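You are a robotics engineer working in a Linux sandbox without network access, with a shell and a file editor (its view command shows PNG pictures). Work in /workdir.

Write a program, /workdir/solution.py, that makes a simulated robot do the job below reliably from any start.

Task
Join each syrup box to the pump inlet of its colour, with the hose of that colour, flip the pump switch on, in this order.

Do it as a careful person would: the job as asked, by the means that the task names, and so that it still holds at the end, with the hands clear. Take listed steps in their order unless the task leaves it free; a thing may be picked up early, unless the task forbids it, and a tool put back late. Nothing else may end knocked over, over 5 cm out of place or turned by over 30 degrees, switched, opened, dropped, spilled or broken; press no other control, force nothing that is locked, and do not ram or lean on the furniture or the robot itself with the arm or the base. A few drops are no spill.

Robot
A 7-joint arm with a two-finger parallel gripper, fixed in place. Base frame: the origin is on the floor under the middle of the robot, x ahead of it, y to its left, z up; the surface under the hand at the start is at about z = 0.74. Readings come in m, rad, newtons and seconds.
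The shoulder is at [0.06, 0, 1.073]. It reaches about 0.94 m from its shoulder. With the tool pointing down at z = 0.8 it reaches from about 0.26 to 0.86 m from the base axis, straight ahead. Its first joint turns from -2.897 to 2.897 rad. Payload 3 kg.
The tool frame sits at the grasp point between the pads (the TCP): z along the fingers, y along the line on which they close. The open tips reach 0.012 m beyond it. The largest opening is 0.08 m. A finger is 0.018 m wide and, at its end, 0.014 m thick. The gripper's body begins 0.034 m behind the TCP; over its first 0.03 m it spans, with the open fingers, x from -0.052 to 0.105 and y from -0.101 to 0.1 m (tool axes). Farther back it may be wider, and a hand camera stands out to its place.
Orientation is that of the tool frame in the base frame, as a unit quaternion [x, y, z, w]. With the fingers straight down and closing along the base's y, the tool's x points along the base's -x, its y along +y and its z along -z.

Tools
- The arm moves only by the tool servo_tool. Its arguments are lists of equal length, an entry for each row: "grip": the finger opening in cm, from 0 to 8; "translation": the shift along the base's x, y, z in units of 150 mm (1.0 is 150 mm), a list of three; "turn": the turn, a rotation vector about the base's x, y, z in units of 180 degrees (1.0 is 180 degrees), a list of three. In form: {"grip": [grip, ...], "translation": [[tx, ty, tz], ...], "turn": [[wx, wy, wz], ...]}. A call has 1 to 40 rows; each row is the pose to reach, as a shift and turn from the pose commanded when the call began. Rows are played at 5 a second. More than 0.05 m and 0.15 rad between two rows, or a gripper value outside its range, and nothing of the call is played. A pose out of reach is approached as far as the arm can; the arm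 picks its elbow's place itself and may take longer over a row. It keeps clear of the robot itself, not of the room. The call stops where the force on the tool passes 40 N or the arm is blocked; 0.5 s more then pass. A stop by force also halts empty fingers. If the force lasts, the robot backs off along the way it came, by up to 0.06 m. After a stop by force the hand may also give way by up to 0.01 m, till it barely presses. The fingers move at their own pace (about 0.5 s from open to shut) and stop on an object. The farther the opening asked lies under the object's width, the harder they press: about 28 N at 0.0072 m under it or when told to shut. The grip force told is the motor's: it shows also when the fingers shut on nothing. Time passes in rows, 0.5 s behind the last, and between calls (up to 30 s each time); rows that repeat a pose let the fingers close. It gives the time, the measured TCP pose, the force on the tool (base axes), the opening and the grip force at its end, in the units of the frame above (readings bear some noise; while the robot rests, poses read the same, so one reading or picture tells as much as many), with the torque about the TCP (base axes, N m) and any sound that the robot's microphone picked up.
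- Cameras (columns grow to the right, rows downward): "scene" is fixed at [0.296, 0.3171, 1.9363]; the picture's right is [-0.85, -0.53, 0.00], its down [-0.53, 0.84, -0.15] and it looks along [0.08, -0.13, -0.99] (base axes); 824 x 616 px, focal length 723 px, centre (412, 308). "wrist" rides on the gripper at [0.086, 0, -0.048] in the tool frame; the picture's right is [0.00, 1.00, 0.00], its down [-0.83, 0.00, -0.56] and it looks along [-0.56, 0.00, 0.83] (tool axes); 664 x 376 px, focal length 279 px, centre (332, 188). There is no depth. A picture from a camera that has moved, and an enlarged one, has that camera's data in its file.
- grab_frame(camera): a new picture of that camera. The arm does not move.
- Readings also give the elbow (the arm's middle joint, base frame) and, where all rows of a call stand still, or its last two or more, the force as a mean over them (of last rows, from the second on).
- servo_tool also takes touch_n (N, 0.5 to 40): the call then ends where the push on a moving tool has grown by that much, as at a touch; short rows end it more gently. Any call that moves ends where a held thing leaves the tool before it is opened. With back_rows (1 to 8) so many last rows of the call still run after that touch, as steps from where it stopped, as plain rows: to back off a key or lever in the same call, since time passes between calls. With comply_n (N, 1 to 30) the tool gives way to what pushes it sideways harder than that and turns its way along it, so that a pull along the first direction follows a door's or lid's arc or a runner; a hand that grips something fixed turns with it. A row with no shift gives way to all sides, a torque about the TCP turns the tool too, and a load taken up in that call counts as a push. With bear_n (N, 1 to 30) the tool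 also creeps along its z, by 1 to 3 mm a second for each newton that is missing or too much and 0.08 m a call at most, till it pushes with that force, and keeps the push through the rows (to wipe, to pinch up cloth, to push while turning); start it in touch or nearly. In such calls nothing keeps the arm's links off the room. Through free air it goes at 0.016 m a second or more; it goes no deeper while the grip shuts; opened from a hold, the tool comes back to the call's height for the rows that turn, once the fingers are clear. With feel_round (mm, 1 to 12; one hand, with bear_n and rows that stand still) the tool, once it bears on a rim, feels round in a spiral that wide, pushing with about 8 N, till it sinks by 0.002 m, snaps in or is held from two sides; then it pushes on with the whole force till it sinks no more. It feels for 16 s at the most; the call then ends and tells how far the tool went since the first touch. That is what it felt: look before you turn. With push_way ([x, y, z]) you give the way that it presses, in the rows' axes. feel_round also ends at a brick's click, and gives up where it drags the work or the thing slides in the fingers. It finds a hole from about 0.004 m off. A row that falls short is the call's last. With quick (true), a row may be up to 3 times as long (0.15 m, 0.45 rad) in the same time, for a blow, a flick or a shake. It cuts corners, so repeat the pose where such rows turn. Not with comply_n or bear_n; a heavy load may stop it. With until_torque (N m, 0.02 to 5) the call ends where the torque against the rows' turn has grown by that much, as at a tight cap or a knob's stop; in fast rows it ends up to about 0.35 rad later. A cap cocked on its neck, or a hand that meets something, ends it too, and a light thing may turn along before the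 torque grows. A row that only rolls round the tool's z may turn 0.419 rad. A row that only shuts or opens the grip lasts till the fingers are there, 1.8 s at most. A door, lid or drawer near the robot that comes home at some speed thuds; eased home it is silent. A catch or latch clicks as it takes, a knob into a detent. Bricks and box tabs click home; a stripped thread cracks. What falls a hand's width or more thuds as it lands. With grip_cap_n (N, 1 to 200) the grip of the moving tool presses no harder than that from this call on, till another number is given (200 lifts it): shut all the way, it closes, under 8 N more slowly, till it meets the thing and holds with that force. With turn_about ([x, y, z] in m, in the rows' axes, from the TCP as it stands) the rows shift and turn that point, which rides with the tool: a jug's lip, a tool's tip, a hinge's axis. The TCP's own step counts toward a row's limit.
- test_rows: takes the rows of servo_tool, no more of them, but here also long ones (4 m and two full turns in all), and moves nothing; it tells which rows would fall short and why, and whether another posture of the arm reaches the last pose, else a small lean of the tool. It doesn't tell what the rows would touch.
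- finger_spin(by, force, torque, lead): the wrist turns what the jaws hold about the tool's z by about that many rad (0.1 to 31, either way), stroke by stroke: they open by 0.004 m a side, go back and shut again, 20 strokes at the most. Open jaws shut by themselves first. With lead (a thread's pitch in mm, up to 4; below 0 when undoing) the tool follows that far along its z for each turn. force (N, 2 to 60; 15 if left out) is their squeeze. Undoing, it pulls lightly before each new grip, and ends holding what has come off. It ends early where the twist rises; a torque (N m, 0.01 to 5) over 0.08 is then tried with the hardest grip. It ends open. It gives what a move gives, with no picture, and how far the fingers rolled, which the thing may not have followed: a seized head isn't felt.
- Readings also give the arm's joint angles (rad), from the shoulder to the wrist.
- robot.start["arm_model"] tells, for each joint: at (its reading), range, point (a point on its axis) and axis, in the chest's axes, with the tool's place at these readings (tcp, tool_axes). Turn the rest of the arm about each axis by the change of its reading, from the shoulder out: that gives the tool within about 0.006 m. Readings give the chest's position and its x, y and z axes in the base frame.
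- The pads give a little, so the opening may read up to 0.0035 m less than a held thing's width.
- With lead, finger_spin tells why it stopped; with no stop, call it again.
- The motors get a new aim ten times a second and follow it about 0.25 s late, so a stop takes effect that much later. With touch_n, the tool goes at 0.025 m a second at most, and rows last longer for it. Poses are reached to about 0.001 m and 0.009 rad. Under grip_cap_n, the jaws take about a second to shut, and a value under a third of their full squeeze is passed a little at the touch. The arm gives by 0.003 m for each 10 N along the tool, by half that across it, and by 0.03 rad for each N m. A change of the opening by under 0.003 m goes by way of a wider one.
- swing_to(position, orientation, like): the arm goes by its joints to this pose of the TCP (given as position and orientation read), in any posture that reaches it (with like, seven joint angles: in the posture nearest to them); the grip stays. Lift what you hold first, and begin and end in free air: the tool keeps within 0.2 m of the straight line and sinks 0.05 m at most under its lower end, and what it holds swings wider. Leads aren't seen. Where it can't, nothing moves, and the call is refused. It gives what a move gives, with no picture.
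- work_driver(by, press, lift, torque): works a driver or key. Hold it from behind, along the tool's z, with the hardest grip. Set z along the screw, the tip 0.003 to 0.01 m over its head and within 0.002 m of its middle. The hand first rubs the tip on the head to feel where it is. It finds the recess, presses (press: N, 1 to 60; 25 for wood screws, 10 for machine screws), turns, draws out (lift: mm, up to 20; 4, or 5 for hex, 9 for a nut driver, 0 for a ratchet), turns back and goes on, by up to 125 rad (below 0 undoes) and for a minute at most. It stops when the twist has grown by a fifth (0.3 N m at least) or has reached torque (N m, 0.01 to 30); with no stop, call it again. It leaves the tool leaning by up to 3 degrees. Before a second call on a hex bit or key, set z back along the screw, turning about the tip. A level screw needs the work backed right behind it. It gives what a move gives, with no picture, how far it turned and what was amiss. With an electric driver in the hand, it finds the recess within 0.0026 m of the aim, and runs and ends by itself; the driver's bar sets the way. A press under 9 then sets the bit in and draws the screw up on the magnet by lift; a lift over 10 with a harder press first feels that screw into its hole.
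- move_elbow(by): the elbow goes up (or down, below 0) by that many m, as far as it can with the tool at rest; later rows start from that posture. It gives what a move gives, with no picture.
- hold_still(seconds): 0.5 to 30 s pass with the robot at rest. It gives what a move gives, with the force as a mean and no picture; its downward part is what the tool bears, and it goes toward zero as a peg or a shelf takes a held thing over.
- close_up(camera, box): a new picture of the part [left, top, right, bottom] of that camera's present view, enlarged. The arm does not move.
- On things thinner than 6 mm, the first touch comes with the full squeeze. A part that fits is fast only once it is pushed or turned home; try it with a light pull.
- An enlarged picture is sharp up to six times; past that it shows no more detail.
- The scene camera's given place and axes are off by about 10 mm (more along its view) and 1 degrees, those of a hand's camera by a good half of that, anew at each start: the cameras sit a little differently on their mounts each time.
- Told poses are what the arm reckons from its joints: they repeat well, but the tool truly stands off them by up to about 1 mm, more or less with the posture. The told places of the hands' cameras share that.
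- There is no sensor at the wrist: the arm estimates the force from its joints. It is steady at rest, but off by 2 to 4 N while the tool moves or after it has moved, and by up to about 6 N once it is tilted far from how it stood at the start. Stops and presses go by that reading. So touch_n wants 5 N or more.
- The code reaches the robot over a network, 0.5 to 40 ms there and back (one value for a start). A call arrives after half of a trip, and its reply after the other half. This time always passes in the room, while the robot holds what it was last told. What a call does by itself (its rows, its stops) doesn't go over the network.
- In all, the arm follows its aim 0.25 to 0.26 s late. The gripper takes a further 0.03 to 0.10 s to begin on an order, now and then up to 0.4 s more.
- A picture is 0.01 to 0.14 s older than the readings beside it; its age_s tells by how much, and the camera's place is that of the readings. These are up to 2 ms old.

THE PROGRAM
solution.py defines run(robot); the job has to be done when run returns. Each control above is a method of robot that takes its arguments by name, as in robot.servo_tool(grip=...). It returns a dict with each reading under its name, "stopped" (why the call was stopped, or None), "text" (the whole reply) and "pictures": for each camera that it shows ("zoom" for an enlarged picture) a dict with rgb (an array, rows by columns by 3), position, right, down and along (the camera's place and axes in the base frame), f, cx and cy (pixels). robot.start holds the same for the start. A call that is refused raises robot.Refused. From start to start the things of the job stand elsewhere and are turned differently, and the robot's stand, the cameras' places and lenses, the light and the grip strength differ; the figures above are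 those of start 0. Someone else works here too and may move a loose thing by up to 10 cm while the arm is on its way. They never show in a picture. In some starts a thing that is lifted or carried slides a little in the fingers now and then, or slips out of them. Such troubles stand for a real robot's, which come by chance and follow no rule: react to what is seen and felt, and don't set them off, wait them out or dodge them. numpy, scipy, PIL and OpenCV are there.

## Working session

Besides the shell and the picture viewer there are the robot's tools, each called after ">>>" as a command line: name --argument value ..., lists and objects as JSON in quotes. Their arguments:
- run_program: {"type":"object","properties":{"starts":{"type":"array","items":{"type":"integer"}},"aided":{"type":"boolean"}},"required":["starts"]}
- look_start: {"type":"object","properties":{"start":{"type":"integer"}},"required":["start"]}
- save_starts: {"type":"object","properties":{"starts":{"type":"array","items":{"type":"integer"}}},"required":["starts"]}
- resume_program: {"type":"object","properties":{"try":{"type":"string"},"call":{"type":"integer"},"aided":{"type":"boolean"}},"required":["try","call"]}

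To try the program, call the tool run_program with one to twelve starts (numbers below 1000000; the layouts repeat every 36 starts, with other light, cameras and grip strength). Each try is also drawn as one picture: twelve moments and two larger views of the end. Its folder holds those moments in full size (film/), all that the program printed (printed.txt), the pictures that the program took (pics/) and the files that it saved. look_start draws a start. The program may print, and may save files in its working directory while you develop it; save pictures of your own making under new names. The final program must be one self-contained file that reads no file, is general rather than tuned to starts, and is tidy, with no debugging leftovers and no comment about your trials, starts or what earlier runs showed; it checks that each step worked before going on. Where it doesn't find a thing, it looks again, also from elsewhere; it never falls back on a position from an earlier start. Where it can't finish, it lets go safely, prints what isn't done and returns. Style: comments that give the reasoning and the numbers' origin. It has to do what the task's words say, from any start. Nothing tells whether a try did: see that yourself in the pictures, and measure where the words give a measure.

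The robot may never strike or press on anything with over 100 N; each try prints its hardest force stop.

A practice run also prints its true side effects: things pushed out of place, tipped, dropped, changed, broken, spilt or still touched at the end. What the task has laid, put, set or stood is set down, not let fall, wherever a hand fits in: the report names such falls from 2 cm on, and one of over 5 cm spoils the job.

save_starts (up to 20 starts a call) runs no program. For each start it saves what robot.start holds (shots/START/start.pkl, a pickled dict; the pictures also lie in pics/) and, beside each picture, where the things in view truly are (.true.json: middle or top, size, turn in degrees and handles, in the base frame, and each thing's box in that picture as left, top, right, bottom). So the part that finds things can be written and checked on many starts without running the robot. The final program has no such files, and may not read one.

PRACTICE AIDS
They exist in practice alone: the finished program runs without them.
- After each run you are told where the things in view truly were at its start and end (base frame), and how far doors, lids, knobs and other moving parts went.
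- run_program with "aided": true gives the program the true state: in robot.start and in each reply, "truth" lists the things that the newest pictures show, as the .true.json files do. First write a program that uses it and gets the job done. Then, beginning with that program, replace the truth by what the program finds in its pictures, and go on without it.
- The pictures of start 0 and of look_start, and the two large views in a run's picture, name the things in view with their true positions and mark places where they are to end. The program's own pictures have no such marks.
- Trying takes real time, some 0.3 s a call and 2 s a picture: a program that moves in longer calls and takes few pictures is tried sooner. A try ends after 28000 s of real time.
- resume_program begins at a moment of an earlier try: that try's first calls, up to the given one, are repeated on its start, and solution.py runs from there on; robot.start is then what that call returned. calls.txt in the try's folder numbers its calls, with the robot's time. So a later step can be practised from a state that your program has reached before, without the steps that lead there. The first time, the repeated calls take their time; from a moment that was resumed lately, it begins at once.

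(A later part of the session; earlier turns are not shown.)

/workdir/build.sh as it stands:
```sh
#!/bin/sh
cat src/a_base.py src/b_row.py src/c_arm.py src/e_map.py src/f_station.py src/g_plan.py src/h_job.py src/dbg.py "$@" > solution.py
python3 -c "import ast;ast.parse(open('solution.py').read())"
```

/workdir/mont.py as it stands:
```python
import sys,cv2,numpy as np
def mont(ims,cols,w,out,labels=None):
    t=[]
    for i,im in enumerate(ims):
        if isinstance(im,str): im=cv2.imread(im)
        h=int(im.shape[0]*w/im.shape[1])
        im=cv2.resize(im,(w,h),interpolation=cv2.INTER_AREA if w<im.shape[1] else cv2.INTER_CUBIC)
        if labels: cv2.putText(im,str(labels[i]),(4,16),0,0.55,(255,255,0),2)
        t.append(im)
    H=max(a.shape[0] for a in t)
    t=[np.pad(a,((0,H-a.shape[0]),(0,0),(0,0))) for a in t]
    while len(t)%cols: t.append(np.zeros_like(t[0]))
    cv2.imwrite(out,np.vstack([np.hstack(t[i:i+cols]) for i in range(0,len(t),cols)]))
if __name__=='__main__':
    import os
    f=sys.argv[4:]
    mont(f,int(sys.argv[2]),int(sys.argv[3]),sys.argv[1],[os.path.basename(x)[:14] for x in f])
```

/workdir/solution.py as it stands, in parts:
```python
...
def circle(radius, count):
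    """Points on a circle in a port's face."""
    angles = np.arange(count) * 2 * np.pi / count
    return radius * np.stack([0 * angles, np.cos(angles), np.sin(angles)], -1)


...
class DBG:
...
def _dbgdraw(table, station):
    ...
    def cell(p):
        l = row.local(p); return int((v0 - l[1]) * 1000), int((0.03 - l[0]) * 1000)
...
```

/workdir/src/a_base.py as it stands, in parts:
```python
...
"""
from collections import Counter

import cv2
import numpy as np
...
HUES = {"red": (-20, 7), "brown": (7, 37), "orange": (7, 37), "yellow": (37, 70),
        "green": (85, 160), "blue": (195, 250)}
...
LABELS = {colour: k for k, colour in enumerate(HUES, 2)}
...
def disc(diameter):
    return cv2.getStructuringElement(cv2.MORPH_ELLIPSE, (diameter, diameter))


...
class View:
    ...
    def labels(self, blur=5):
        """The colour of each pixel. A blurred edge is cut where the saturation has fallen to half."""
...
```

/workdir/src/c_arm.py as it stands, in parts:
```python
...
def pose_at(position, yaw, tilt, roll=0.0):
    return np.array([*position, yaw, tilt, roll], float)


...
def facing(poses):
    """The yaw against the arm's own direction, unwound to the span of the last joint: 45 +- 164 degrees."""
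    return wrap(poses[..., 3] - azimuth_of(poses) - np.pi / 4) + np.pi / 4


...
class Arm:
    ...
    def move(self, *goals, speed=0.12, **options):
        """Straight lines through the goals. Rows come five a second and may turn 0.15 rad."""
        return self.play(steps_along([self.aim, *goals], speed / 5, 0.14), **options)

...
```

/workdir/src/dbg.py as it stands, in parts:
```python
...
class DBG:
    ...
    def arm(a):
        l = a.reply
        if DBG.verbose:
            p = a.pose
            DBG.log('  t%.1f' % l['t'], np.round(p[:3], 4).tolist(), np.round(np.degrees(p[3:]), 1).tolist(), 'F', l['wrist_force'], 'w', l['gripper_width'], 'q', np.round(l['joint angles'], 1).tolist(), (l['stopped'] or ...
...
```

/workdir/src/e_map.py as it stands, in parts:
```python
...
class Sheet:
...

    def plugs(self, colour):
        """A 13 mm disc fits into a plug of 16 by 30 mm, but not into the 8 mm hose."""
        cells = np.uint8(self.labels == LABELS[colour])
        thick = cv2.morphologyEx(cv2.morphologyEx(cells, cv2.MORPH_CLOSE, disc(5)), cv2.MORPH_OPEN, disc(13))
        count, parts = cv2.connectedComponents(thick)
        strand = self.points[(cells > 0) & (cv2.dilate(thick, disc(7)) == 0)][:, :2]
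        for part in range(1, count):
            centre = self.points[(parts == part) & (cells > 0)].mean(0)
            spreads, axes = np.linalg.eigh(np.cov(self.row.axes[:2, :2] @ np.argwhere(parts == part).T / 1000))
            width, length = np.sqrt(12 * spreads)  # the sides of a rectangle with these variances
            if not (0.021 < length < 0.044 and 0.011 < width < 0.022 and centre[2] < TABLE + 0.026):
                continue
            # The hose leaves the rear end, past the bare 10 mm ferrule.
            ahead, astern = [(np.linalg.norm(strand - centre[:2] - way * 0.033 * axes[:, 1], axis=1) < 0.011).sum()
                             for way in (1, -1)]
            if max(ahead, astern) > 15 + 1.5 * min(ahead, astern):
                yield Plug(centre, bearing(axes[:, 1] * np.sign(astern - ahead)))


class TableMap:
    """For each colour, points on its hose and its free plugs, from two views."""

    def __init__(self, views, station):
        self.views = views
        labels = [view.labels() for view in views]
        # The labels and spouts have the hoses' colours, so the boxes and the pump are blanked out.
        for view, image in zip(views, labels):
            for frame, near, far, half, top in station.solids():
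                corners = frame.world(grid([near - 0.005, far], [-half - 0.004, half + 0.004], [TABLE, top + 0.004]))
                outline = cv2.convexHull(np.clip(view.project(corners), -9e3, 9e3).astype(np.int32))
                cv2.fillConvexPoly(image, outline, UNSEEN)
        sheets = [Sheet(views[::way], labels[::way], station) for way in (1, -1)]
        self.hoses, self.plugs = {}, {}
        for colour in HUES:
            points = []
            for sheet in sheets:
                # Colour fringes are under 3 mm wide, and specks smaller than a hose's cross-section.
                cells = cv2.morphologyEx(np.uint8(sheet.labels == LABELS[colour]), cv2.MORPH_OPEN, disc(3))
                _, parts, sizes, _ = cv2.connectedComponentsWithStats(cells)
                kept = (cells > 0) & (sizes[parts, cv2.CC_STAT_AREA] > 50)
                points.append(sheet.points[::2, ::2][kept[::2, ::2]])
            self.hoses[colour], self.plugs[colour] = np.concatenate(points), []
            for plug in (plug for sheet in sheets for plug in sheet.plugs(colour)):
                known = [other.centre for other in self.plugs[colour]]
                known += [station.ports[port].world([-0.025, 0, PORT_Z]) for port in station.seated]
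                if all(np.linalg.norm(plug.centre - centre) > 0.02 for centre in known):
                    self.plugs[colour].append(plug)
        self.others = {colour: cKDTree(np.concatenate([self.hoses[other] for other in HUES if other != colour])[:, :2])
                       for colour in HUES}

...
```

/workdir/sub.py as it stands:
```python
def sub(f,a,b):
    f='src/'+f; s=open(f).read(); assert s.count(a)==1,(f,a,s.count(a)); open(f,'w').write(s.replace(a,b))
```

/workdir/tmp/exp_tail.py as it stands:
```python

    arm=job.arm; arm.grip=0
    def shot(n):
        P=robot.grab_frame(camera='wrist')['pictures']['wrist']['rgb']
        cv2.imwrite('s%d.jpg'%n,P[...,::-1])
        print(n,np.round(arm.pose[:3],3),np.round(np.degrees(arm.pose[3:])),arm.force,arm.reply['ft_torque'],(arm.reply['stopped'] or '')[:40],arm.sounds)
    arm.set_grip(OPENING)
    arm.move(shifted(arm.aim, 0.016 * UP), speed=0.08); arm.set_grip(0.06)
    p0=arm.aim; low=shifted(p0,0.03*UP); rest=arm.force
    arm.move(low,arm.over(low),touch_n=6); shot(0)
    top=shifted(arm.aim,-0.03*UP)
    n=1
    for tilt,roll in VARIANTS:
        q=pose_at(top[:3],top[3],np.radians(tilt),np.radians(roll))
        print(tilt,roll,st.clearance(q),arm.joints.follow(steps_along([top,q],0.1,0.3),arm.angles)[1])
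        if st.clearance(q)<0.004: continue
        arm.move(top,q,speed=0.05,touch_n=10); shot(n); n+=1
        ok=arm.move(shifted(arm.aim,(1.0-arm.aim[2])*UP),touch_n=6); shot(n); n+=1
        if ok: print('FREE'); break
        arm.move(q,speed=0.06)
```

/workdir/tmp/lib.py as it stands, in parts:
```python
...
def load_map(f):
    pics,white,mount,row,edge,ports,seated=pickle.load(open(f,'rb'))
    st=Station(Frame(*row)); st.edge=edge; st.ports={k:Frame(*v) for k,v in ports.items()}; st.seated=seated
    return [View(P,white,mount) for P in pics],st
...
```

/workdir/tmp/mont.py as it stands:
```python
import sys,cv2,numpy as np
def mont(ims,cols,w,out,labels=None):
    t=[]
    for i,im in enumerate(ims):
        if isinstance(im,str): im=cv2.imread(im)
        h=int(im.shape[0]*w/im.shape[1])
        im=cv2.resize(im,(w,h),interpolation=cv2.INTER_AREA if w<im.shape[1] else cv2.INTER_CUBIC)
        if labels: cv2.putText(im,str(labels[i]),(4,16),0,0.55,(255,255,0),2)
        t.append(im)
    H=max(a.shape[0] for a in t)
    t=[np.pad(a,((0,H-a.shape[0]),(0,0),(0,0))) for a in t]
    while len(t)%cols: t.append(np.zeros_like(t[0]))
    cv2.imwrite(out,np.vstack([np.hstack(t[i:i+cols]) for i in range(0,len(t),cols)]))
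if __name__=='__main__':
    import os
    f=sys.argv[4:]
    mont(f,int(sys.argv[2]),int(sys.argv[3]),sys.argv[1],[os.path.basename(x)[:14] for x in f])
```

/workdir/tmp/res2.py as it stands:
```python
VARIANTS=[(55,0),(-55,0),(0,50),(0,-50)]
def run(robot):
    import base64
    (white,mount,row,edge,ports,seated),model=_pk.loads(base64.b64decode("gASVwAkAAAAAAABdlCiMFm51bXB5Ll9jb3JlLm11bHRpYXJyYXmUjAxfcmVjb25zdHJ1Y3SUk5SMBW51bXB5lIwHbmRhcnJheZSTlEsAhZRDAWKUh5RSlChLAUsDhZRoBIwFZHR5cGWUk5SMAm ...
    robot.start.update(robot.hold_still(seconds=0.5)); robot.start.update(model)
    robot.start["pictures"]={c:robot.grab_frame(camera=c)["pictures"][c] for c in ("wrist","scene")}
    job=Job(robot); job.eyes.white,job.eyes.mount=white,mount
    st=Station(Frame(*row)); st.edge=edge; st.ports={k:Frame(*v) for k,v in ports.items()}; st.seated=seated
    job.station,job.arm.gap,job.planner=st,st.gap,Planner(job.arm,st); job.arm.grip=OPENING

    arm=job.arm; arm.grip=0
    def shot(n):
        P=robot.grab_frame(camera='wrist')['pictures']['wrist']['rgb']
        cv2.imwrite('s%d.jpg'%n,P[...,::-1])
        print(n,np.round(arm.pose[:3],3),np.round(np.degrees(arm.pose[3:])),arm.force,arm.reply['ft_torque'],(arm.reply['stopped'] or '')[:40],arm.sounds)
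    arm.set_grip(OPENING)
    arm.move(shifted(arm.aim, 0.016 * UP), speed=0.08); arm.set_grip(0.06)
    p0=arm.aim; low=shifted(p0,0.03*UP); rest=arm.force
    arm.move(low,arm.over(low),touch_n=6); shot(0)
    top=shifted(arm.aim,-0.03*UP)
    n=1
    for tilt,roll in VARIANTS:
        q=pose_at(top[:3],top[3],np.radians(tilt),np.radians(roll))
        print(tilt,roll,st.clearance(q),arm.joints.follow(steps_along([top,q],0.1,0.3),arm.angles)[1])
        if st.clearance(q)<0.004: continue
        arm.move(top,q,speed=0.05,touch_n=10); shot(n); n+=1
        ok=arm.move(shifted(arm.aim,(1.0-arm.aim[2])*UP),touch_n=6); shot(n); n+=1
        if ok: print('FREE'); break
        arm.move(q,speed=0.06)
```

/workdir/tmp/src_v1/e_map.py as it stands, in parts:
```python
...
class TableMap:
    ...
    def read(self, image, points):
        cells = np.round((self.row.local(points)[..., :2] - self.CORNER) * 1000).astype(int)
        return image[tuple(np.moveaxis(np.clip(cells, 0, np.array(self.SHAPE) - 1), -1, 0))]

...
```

View /workdir/tmp/m.png

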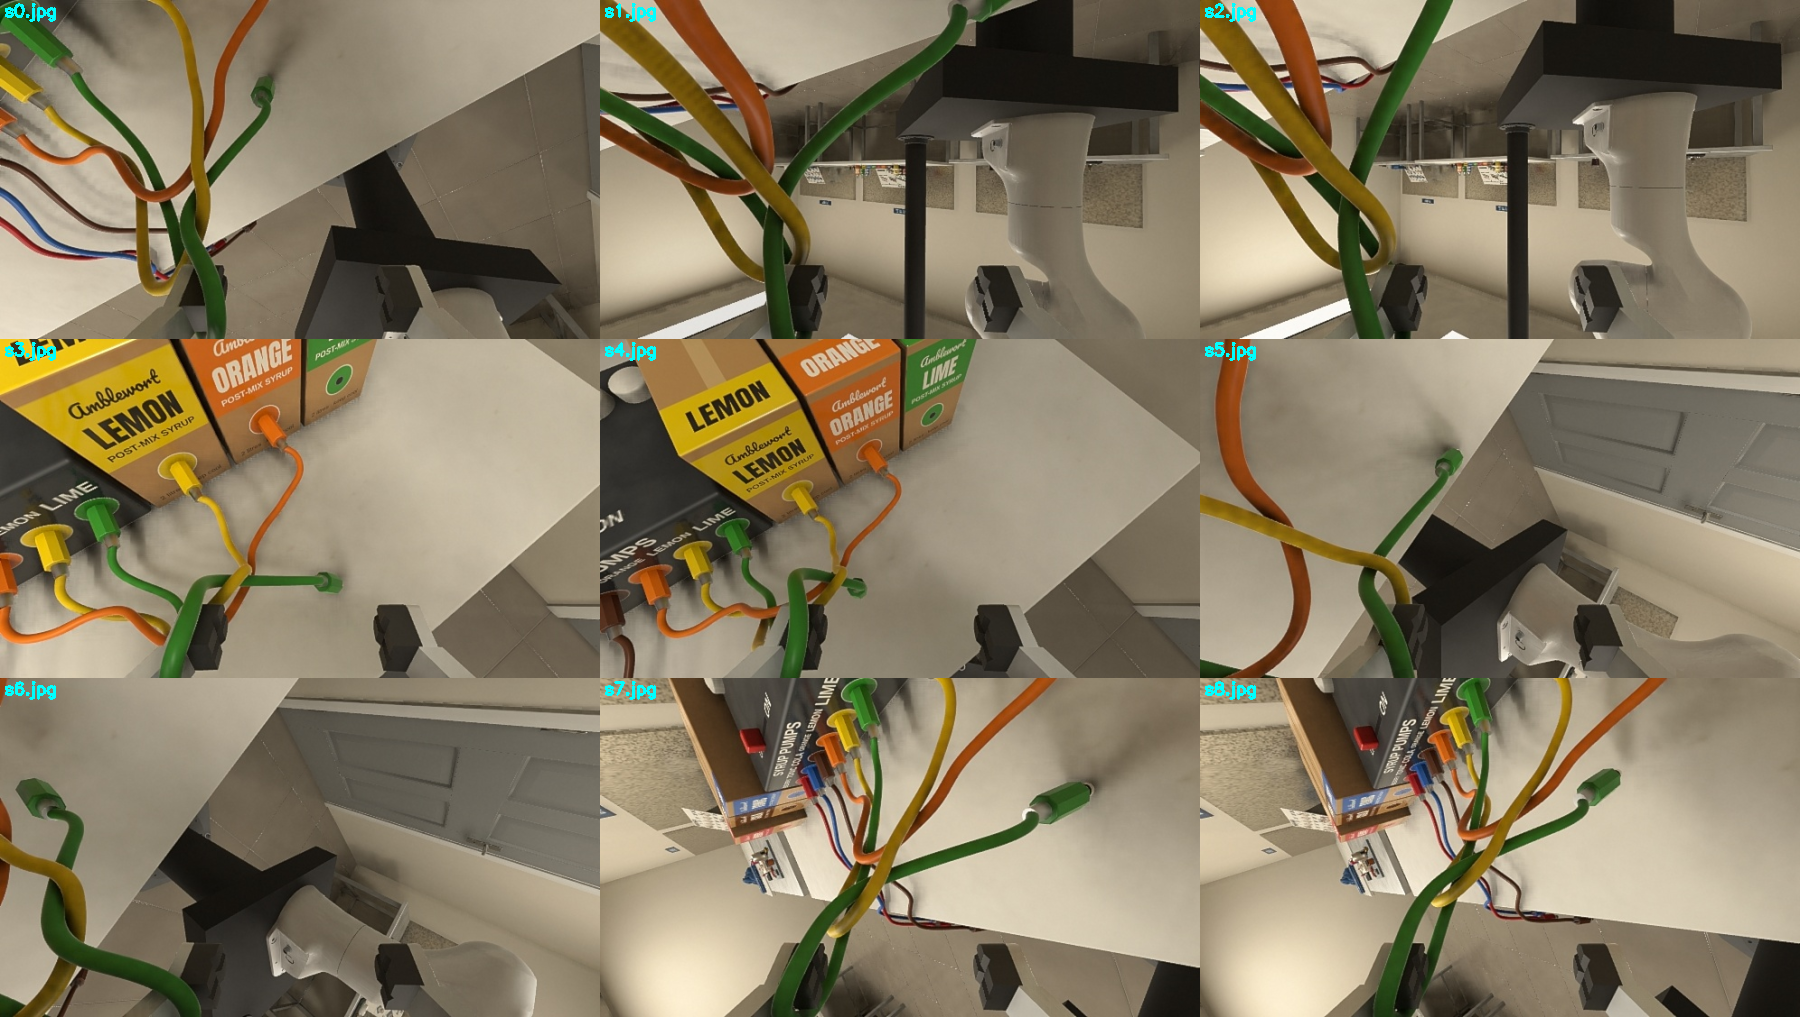

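```bash
cd /workdir; python3 - <<'E'
s=open('tmp/exp_tail.py').read()
s=s.replace("for tilt,roll in VARIANTS:","for yaw,tilt,roll in VARIANTS:").replace("q=pose_at(top[:3],top[3],","q=pose_at(top[:3],top[3]+np.radians(yaw),").replace("print(tilt,roll,","print(yaw,tilt,roll,np.degrees(facing(q)),")
s=s.replace("arm.move(top,q,speed=0.05,touch_n=10)","arm.move(top,top+(q-top)/2,q,speed=0.05,touch_n=10)").replace("        arm.move(q,speed=0.06)","        arm.move(q,top+(q-top)/2,speed=0.06)")
open('tmp/exp_tail.py','w').write(s)
E
(echo "VARIANTS=[(90,0,0),(-90,0,0),(170,0,0)]"; cat tmp/res_head.py tmp/exp_tail.py) > tmp/res2.py; ./build.sh tmp/res2.py
```

```text
(no output)
```

>>> resume_program --try "031_start45" --call 485

```text
start 45: the program ran to its end; ended at 761 s after 17 calls; force stops 0; side effects: none; picture: runs/034_start45/film.png
truly, at the start (base frame, m): brown hose middle [0.041, 0.55, 0.744]; brown hose plug middle [-0.088, 0.673, 0.748], turned 48.0 degrees; brown hose plug middle [0.175, 0.433, 0.748], turned -132.0 degrees; orange hose middle [0.452, 0.339, 0.744]; orange hose plug middle [0.318, 0.457, 0.748], turned 49.0 degrees; orange hose plug middle [0.589, 0.226, 0.748], turned -131.0 degrees; red hose middle [0.082, 0.596, 0.744]; red hose plug middle [-0.047, 0.718, 0.748], turned 48.0 degrees; red hose plug middle [0.216, 0.479, 0.748], turned -132.0 degrees; green hose middle [0.364, 0.242, 0.744]; green hose plug middle [0.248, 0.377, 0.748], turned 42.0 degrees; green hose plug middle [0.485, 0.112, 0.748], turned -138.0 degrees; blue hose middle [0.154, 0.658, 0.744]; blue hose plug middle [0.03, 0.787, 0.748], turned 45.0 degrees; blue hose plug middle [0.281, 0.535, 0.748], turned -135.0 degrees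; yellow hose middle [0.417, 0.264, 0.744]
truly, at the end (base frame, m): brown hose middle [0.184, 0.434, 0.744]; brown hose plug middle [0.09, 0.346, 0.631], turned 152.0 degrees; brown hose plug middle [0.313, 0.554, 0.785], turned -45.0 degrees; orange hose middle [0.369, 0.383, 0.775]; orange hose plug middle [0.342, 0.525, 0.785], turned -44.0 degrees; orange hose plug middle [0.512, 0.354, 0.785], turned -47.0 degrees; red hose middle [0.128, 0.49, 0.746]; red hose plug middle [0.03, 0.401, 0.637], turned 154.0 degrees; red hose plug middle [0.257, 0.61, 0.785], turned -45.0 degrees; green hose middle [0.328, 0.353, 0.758]; green hose plug middle [0.397, 0.467, 0.785], turned -45.0 degrees; green hose plug middle [0.433, 0.309, 0.748], turned -92.0 degrees; blue hose middle [0.136, 0.486, 0.749]; blue hose plug middle [0.023, 0.424, 0.636], turned 136.0 degrees; blue hose plug middle [0.285, 0.582, 0.785], turned -46.0 degrees; yellow hose middle [0.339, 0.38, 0.768]
0 [0.353 0.299 0.909] [-170.   -0.    0.] [-0.3  0.3 -3.4] [0.13, -0.09, 0.05] stopped in row 7: the force on the tool  []
90 0 0 -125.93017662425285 0.06579428894267299 -0.17476783702758247
1 [0.354 0.301 0.877] [-101.    0.    1.] [ 3.  7. -5.] [-0.05, -0.22, -0.3] stopped in row 15: the force on the tool []
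2 [0.355 0.302 0.886] [-101.    0.    1.] [ 4.1  8.2 -6. ] [0.06, -0.26, -0.35] stopped in row 1: the force on the tool  []
-90 0 0 54.06982337574715 0.06579428894267299 0.37628528555041063
3 [0.352 0.296 0.879] [99.  0. -0.] [ 0.   0.6 -1.6] [0.05, -0.13, 0.09]  []
4 [0.352 0.296 1.001] [100.   0.  -0.] [-0.6  0.4 -1.7] [0.08, -0.22, -0.04]  []
FREE
```

```bash
cd /workdir; python3 mont.py tmp/m.png 3 600 runs/034_start45/s?.jpg
```

```text
(no output)
```

View /workdir/tmp/m.png

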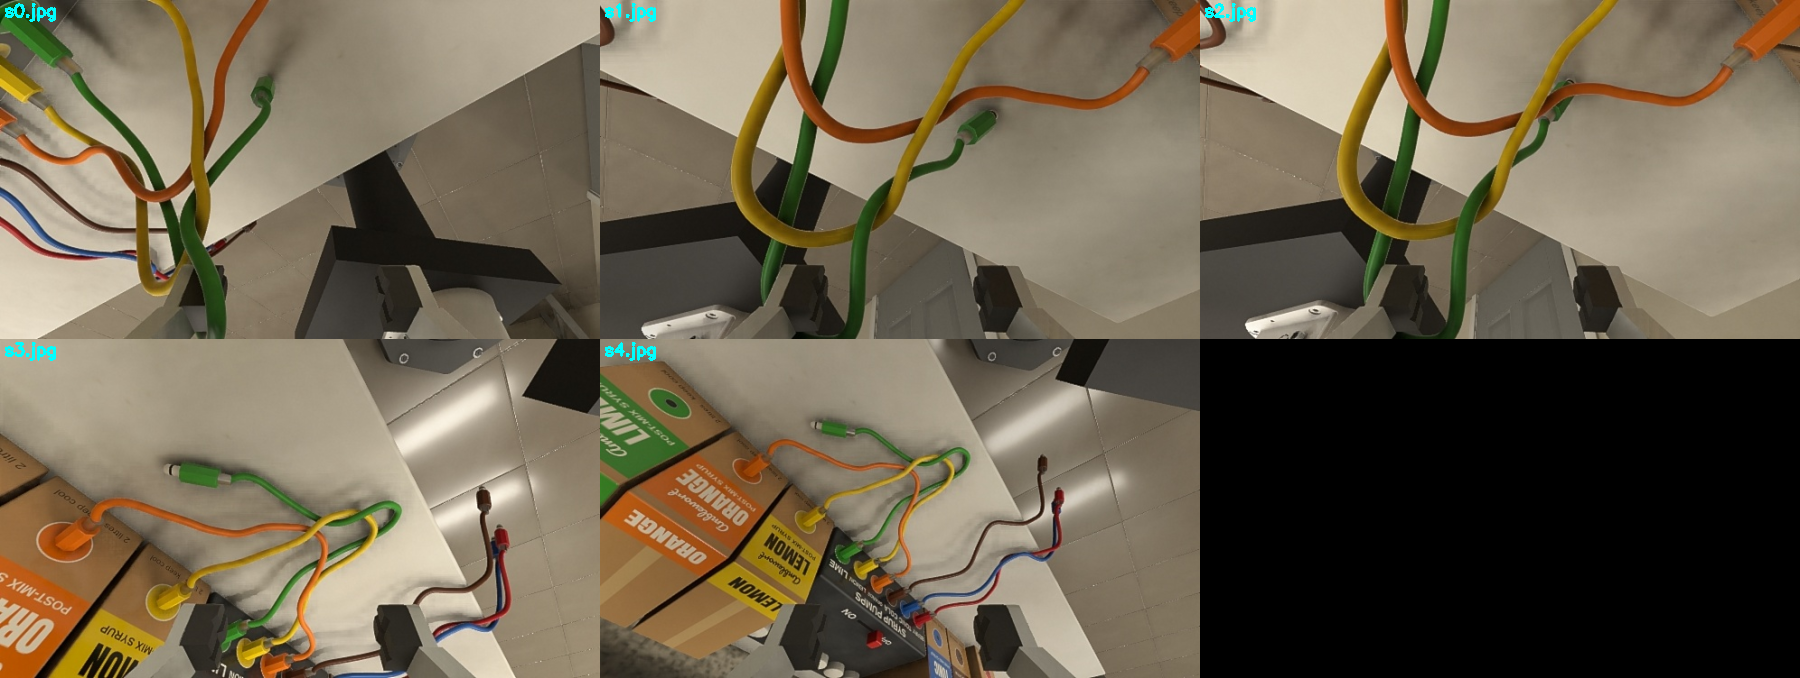

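```bash
cd /workdir; grep -c HOOKED runs/03[01]_*/log.txt; cat st.sh ms.sh; ./st.sh runs/031_start45 | cut -c1-1500; ls runs/031_start45/m*.png
```

```text
runs/030_start141/log.txt:1
runs/031_start111/log.txt:0
runs/031_start43/log.txt:0
runs/031_start45/log.txt:4
runs/031_start50/log.txt:0
runs/031_start56/log.txt:0
runs/031_start58/log.txt:0
runs/031_start65/log.txt:0
runs/031_start72/log.txt:0
#!/bin/sh
# one line for each run: the steps in short
for d in "$@"; do echo "${d##*/}: $(grep '^SPREAD\|^HOOKED\|^COMB\|^JOIN\|^MOVE\|^TROUBLE\|^FEEL\|^LOST\|^push\|^swing by rows\|^refused\|^not shown\|thud\|^SEATED' $d/log.txt | sed "s/^  t.*thud.*/THUD/; s/^SEATED.*/+/; s/JOIN ('\(...\)[a-z]*', '\(.\).*/J\1.\2/; s/COMB ('\(...\)[a-z]*', '\(.\).*/c\1.\2/; s/^SPREAD.*/spread/; s/MOVE ('\(...\)[a-z]*', '\(.\).*/m\1.\2/; s/^TROUBLE \(.*\)/[\1]/; s/^push.*/push/; s/^refused.*/refused/" | awk '$0!="refused"||p!=$0{print} {p=$0}' | sed 's/the fingers came down on something/down on sth/; s/swing by rows/rows/' | tr '\n' ' ' | sed 's/ +/+/g')"; done
#!/bin/sh
# ms.sh RUNDIR n n n : the real halves of these maps
d=$1; shift
python3 - "$d" "$@" <<'PY'
import sys,cv2,glob,os
from mont import mont
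d=sys.argv[1]; fs=[f'{d}/m{int(n):03d}.png' for n in sys.argv[2:]] or sorted(glob.glob(d+'/m*.png'))
mont([cv2.imread(f)[:,:780] for f in fs],3,520,'tmp/m.png',[os.path.basename(f)[:4] for f in fs])
PY
031_start45: Jgre.i+ Jbro.i+ mred.i Jred.i+ mblu.i Jblu.i+ myel.i Jyel.i+ mora.i Jora.i+ mgre.b spread spread spread [down on sth] mora.b Jora.b+ mgre.b [the hose was held back] myel.b mgre.b mgre.b Jyel.b+ mgre.b HOOKED HOOKED HOOKED HOOKED [the hand is caught in a hose] THUD not shown ('green', 'inlet') LOST ('green', 'inlet') mbro.b Jbro.b+ mred.b mred.b Jred.b+ Jblu.b+ 
runs/031_start45/m000.png
runs/031_start45/m004.png
runs/031_start45/m005.png
runs/031_start45/m009.png
runs/031_start45/m012.png
runs/031_start45/m016.png
runs/031_start45/m019.png
runs/031_start45/m023.png
runs/031_start45/m026.png
runs/031_start45/m030.png
runs/031_start45/m033.png
runs/031_start45/m037.png
runs/031_start45/m041.png
runs/031_start45/m044.png
runs/031_start45/m048.png
runs/031_start45/m051.png
runs/031_start45/m054.png
runs/031_start45/m057.png
runs/031_start45/m060.png
runs/031_start45/m064.png
runs/031_start45/m070.png
runs/031_start45/m071.png
runs/031_start45/m074.png
runs/031_start45/m078.png
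runs/031_start45/m081.png
runs/031_start45/m084.png
runs/031_start45/m088.png
runs/031_start45/m092.png
runs/031_start45/m093.png
runs/031_start45/m094.png
runs/031_start45/m095.png
runs/031_start45/m096.png
runs/031_start45/m097.png
runs/031_start45/m098.png
runs/031_start45/m099.png
runs/031_start45/m100.png
runs/031_start45/m101.png
runs/031_start45/m102.png
runs/031_start45/m103.png
runs/031_start45/m104.png
runs/031_start45/m105.png
runs/031_start45/m106.png
runs/031_start45/m107.png
runs/031_start45/m108.png
runs/031_start45/m109.png
```

```bash
cd /workdir; ./ms.sh runs/031_start45 26 30 33 37 41 44 48 51 54 57 60 64; grep '^MAP\|^fetch\|^pick\|^JOIN\|^MOVE\|^TROUBLE' runs/031_start45/log.txt | sed -n '/m033/,/m070/p' | cut -c1-170
```

```text
MAP m033
pick? ('orange', 'box') [ -73. -512.  750.] yaw -64 facing -33  clear 0.015 beside 0.040 0
pick? ('orange', 'inlet') [-170. -180.  750.] yaw 94 facing 94  clear 0.065 beside 0.040 0
JOIN ('orange', 'inlet')
MAP m037
fetch? ('green', 'box') GUESS cost 5.2 plug [-346.  -90.] 178 to [-142. -372.] -95 grip [-196.  -53.] 11 0 z13 to [-130. -228.] 113
fetch? ('yellow', 'box') GUESS cost 4.5 plug [-338. -129.] -167 to [-155. -327.] -95 grip [-228.  -79.] 45 0 z13 to [-144. -209.] 132
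fetch? ('orange', 'box') GUESS cost 4.5 plug [-318. -149.] -155 to [-160. -284.] -95 grip [-229.  -87.] 64 0 z13 to [-150. -178.] 139
MOVE ('green', 'box')
TROUBLE the fingers came down on something
MAP m041
fetch? ('green', 'box') GUESS cost 6.0 plug [-345.  -79.] 176 to [-142. -372.] -95 grip [-195.  -52.] 12 0 z13 to [-129. -228.] 116
fetch? ('yellow', 'box') GUESS cost 4.5 plug [-339. -125.] -168 to [-156. -326.] -95 grip [-232.  -84.] 53 0 z13 to [-146. -212.] 141
fetch? ('orange', 'box') GUESS cost 3.1 plug [-326. -129.] -159 to [-144. -291.] -95 grip [-206.  -22.] 68 0 z13 to [-131. -151.] 147
MOVE ('orange', 'box')
MAP m044
pick? ('orange', 'box') [-197. -275.  749.] yaw -96 facing -86  clear 0.086 beside 0.040 0
JOIN ('orange', 'box')
MAP m048
fetch? ('green', 'box') GUESS cost 5.9 plug [-345.  -79.] 176 to [-143. -371.] -95 grip [-197.  -51.] 20 0 z13 to [-131. -230.] 124
fetch? ('yellow', 'box') GUESS cost 5.5 plug [-340. -123.] -168 to [-172. -305.] -90 grip [-232.  -83.] 56 0 z13 to [-172. -192.] 150
MOVE ('green', 'box')
TROUBLE the hose was held back
MAP m051
fetch? ('green', 'box') GUESS cost 4.9 plug [-346.  -85.] 177 to [-139. -380.] -100 grip [-234.  -70.] 46 0 z13 to [-120. -271.] 144
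fetch? ('yellow', 'box') GUESS cost 3.6 plug [-340. -122.] -168 to [-192. -307.] -105 grip [-213.  -55.] 38 0 z13 to [-157. -177.] 116
MOVE ('yellow', 'box')
MAP m054
pick? ('green', 'box') [-227. -307.  749.] yaw -99 facing -83  clear 0.070 beside 0.000 0
pick? ('yellow', 'box') [-247. -302.  750.] yaw -113 facing -97  clear 0.075 beside 0.000 0
fetch? ('green', 'box') seen cost 3.5 plug [-227. -307.] -99 to [-147. -393.] -85 grip [-220. -255.] 60 0 z13 to [-152. -340.] 73
fetch? ('yellow', 'box') seen cost 3.9 plug [-247. -302.] -113 to [-160. -358.] -100 grip [-208. -247.] 44 0 z13 to [-149. -293.] 65
MOVE ('green', 'box')
MAP m057
pick? ('green', 'box') [-164. -353.  752.] yaw -80 facing -60  clear 0.028 beside 0.000 0
pick? ('yellow', 'box') [-183. -335.  749.] yaw -97 facing -79  clear 0.029 beside 0.000 0
fetch? ('yellow', 'box') seen cost 6.9 plug [-183. -335.] -97 to [-117. -383.] -60 grip [-185. -347.] 83 0 z13 to [-124. -372.] 120
fetch? ('green', 'box') seen cost 1.3 plug [-164. -353.] -80 to [-121. -426.] -75 grip [-162. -365.] 100 0 z13 to [-124. -414.] 105
MOVE ('green', 'box')
MAP m060
pick? ('green', 'box') [-144. -373.  749.] yaw -84 facing -63  clear 0.018 beside 0.024 0
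pick? ('yellow', 'box') [-184. -321.  748.] yaw -93 facing -76  clear 0.035 beside 0.006 0
JOIN ('yellow', 'box')
MAP m064
pick? ('green', 'box') [ -68. -278.  763.] yaw -85 facing -77  clear -0.031 beside 0.000 1
fetch? ('green', 'box') seen cost 6.1 plug [ -68. -278.] -85 to [-189. -319.] -100 grip [-141. -167.] -177 0 z36 to [-166. -188.] 145
MOVE ('green', 'box')
TROUBLE the hand is caught in a hose
MAP m070
```

View /workdir/tmp/m.png

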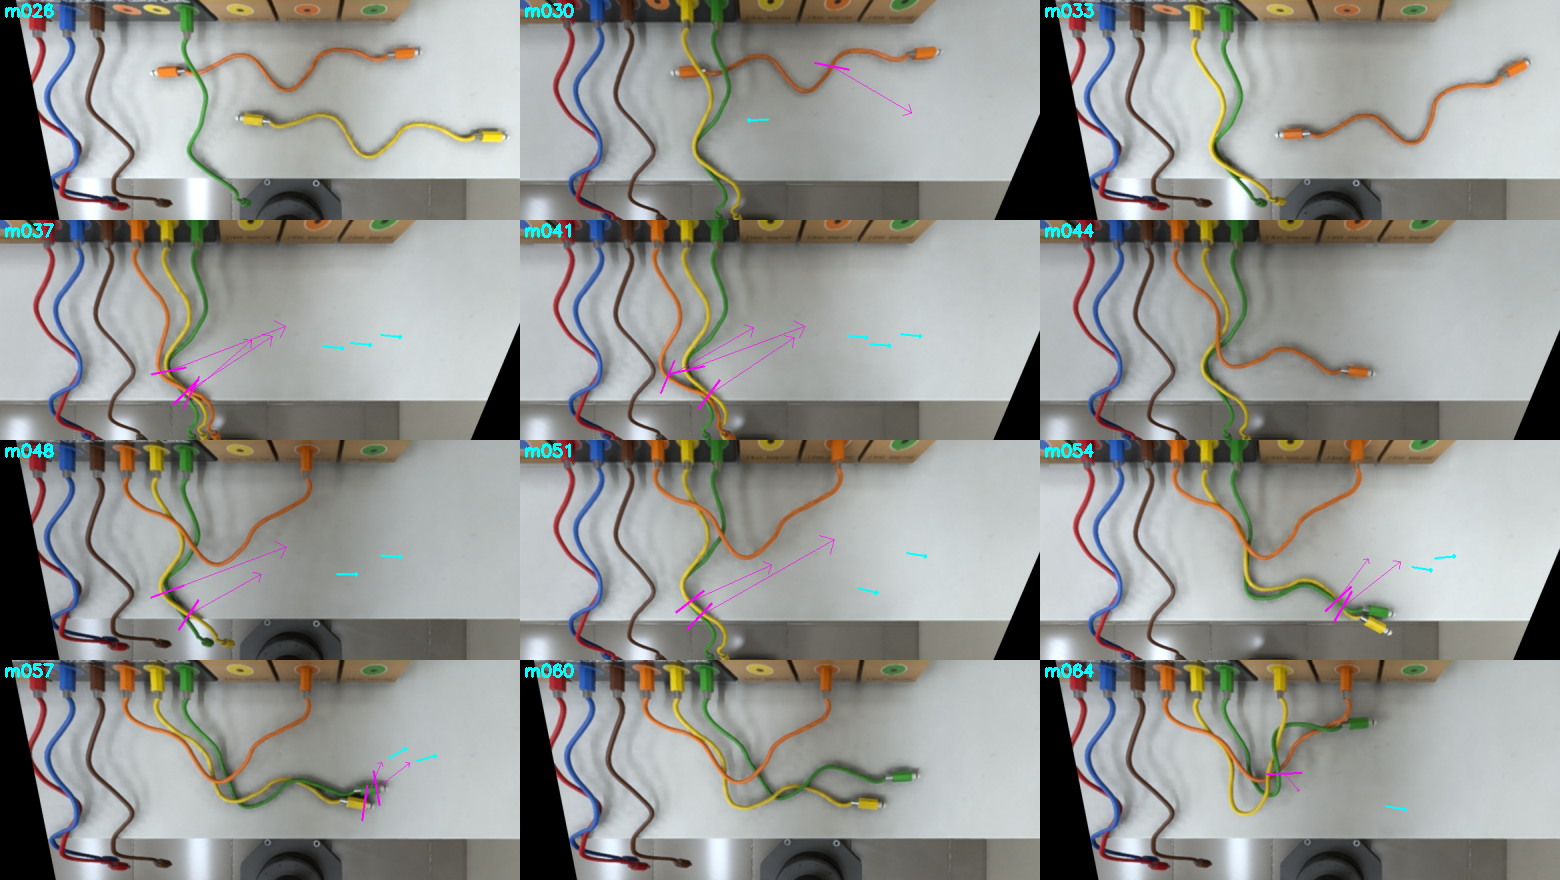

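```bash
cd /workdir; cp -r src tmp/src_v7; cat lib.py t_plan.py; python3 - <<'E'
from sub import sub
sub('e_map.py','''    def plugs(self, colour):
        """A 13 mm disc''','''    def pieces(self, colour):
        """The cells of each unbroken piece of a hose, at every second mm."""
        # Colour fringes are under 3 mm wide, and specks smaller than a hose's cross-section.
        cells = cv2.morphologyEx(np.uint8(self.labels == LABELS[colour]), cv2.MORPH_OPEN, disc(3))
        count, parts, sizes, _ = cv2.connectedComponentsWithStats(cells)
        return [2 * np.argwhere(parts[::2, ::2] == k) for k in range(1, count) if sizes[k, cv2.CC_STAT_AREA] > 50]

    def covers(self, pieces):
        """Where another hose lies on this one, and its colour: it shows in the gap between two pieces. A crossing
        at 8 degrees leaves a gap of 45 mm."""
        for one, other in combinations(pieces, 2):
            gaps, nearest = cKDTree(one).query(other)
            ends = one[nearest[gaps.argmin()]], other[gaps.argmin()]
            between = self.labels[tuple(np.linspace(*ends, 20).round().astype(int).T)]
            for colour, label in LABELS.items():
                if gaps.min() < 45 and label != between[0] and (between == label).mean() > 0.3:
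                    yield self.points[tuple(ends[0])], colour

    def plugs(self, colour):
        """A 13 mm disc''')
sub('e_map.py','''        self.hoses, self.plugs = {}, {}
        for colour in HUES:
            points = []
            for sheet in sheets:
                # Colour fringes are under 3 mm wide, and specks smaller than a hose's cross-section.
                cells = cv2.morphologyEx(np.uint8(sheet.labels == LABELS[colour]), cv2.MORPH_OPEN, disc(3))
                _, parts, sizes, _ = cv2.connectedComponentsWithStats(cells)
                kept = (cells > 0) & (sizes[parts, cv2.CC_STAT_AREA] > 50)
                points.append(sheet.points[::2, ::2][kept[::2, ::2]])
            self.hoses[colour], self.plugs[colour] = np.concatenate(points), []
''','''        self.hoses, self.plugs, self.covers = {}, {}, {}
        for colour in HUES:
            self.hoses[colour], self.plugs[colour], self.covers[colour] = np.zeros((0, 3)), [], []
            for sheet in sheets:
                pieces = sheet.pieces(colour)
                self.hoses[colour] = np.vstack([self.hoses[colour], *(sheet.points[tuple(p.T)] for p in pieces)])
                self.covers[colour] += sheet.covers(pieces)
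''')
sub('e_map.py','"""For each colour, points on its hose and its free plugs, from two views."""','"""For each colour, points on its hose, its free plugs and the hoses that lie on it, from two views."""')
sub('a_base.py','from collections import Counter\n','from collections import Counter\nfrom itertools import combinations\n')
E
./build.sh
cat > t_cover.py <<'E'
import sys,cv2,numpy as np
from lib import *
import solution as S
from mont import mont
cols = {'red': (0, 0, 255), 'brown': (30, 60, 110), 'orange': (0, 140, 255), 'yellow': (0, 220, 220), 'green': (0, 170, 0), 'blue': (255, 80, 0)}
ims=[];labs=[]
for f in sys.argv[1:]:
    views,st=load_map(f)[:2]
    t=S.TableMap(views,st)
    real,im=S._dbgdraw(t,st)
    for c in S.HUES:
        for p,o in t.covers[c]:
            if (o,'box') in st.seated and (o,'inlet') in st.seated: continue
            x,y=S.DBG.cell(p); cv2.circle(real,(x,y),14,cols[o],2); cv2.circle(real,(x,y),18,cols[c],1)
    ims.append(real); labs.append(f.split('start')[1][:9])
mont(ims,3,620,'tmp/m.png',labs)
E
python3 t_cover.py runs/031_start45/d0{37,41,44,48,54,57,60,64,71,78,81,84}_map.pkl
```

```text
import pickle,json,glob,time,sys,os
from mont import mont
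exec(''.join(open(f).read() for f in sorted(glob.glob('/workdir/src/[a-z]_*.py'))+['/workdir/src/dbg.py']))
np.set_printoptions(precision=3,suppress=True,linewidth=220)
DBG.log=staticmethod(print)
def load_map(f):
    pics,white,mount,row,edge,ports,seated=pickle.load(open(f,'rb'))
    st=Station(Frame(*row)); st.edge=edge; st.ports={k:Frame(*v) for k,v in ports.items()}; st.seated=seated
    return [View(P,white,mount) for P in pics],st
def load_pic(f,white=None,mount=None):
    P=json.load(open(f.replace('.png','.json'))); P['rgb']=cv2.imread(f)[...,::-1].copy()
    return View(P,white,mount)
from lib import *
from lib import _dbgdraw
import re
ims=[]
for f in sys.argv[1:]:
    class R: start=pickle.load(open('shots/%d/start.pkl'%(int(re.search(r'start(\d+)',f).group(1))%36),'rb'))
    arm=Arm(R)
    views,st=load_map(f); T=TableMap(views,st); P=Planner(arm,st); DBG.pair=_dbgdraw(T,st); DBG.last='tmp/x.png'
    side=np.sign(np.mean([st.row.local(w.origin)[1] for w in views])); print(f)
    free={c:sum((c,k) not in st.seated for k in TILTS) for c in HUES if st.side_of(c)==side}
    cs=[c for c in free if free[c]==2] or [c for c in free if free[c]]
    t=time.time(); e,way=P.choose(T,cs,True); print('  ->',e and e.port,way is not None,'%.1fs'%(time.time()-t))
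    ims.append(DBG.pair[0])
mont(ims,3,520,'tmp/m.png')
```

```bash
cd /workdir; cat > t_cover.py <<'E'
from lib import *
from lib import _dbgdraw
cols = {'red': (0, 0, 255), 'brown': (30, 60, 110), 'orange': (0, 140, 255), 'yellow': (0, 220, 220), 'green': (0, 170, 0), 'blue': (255, 80, 0)}
ims=[];labs=[]
for f in sys.argv[1:]:
    views,st=load_map(f)
    t=TableMap(views,st)
    real,im=_dbgdraw(t,st)
    for c in HUES:
        for p,o in t.covers[c]:
            if (o,'box') in st.seated and (o,'inlet') in st.seated: continue
            x,y=DBG.cell(p); cv2.circle(real,(x,y),14,cols[o],2); cv2.circle(real,(x,y),18,cols[c],1)
    ims.append(real[:,130:]); labs.append(f.split('start')[1][:9])
mont(ims,3,650,'tmp/m.png',labs)
E
python3 t_cover.py runs/031_start45/d0{37,41,44,48,54,57,60,64,71,78,81,84}_map.pkl
```

```text
(no output)
```

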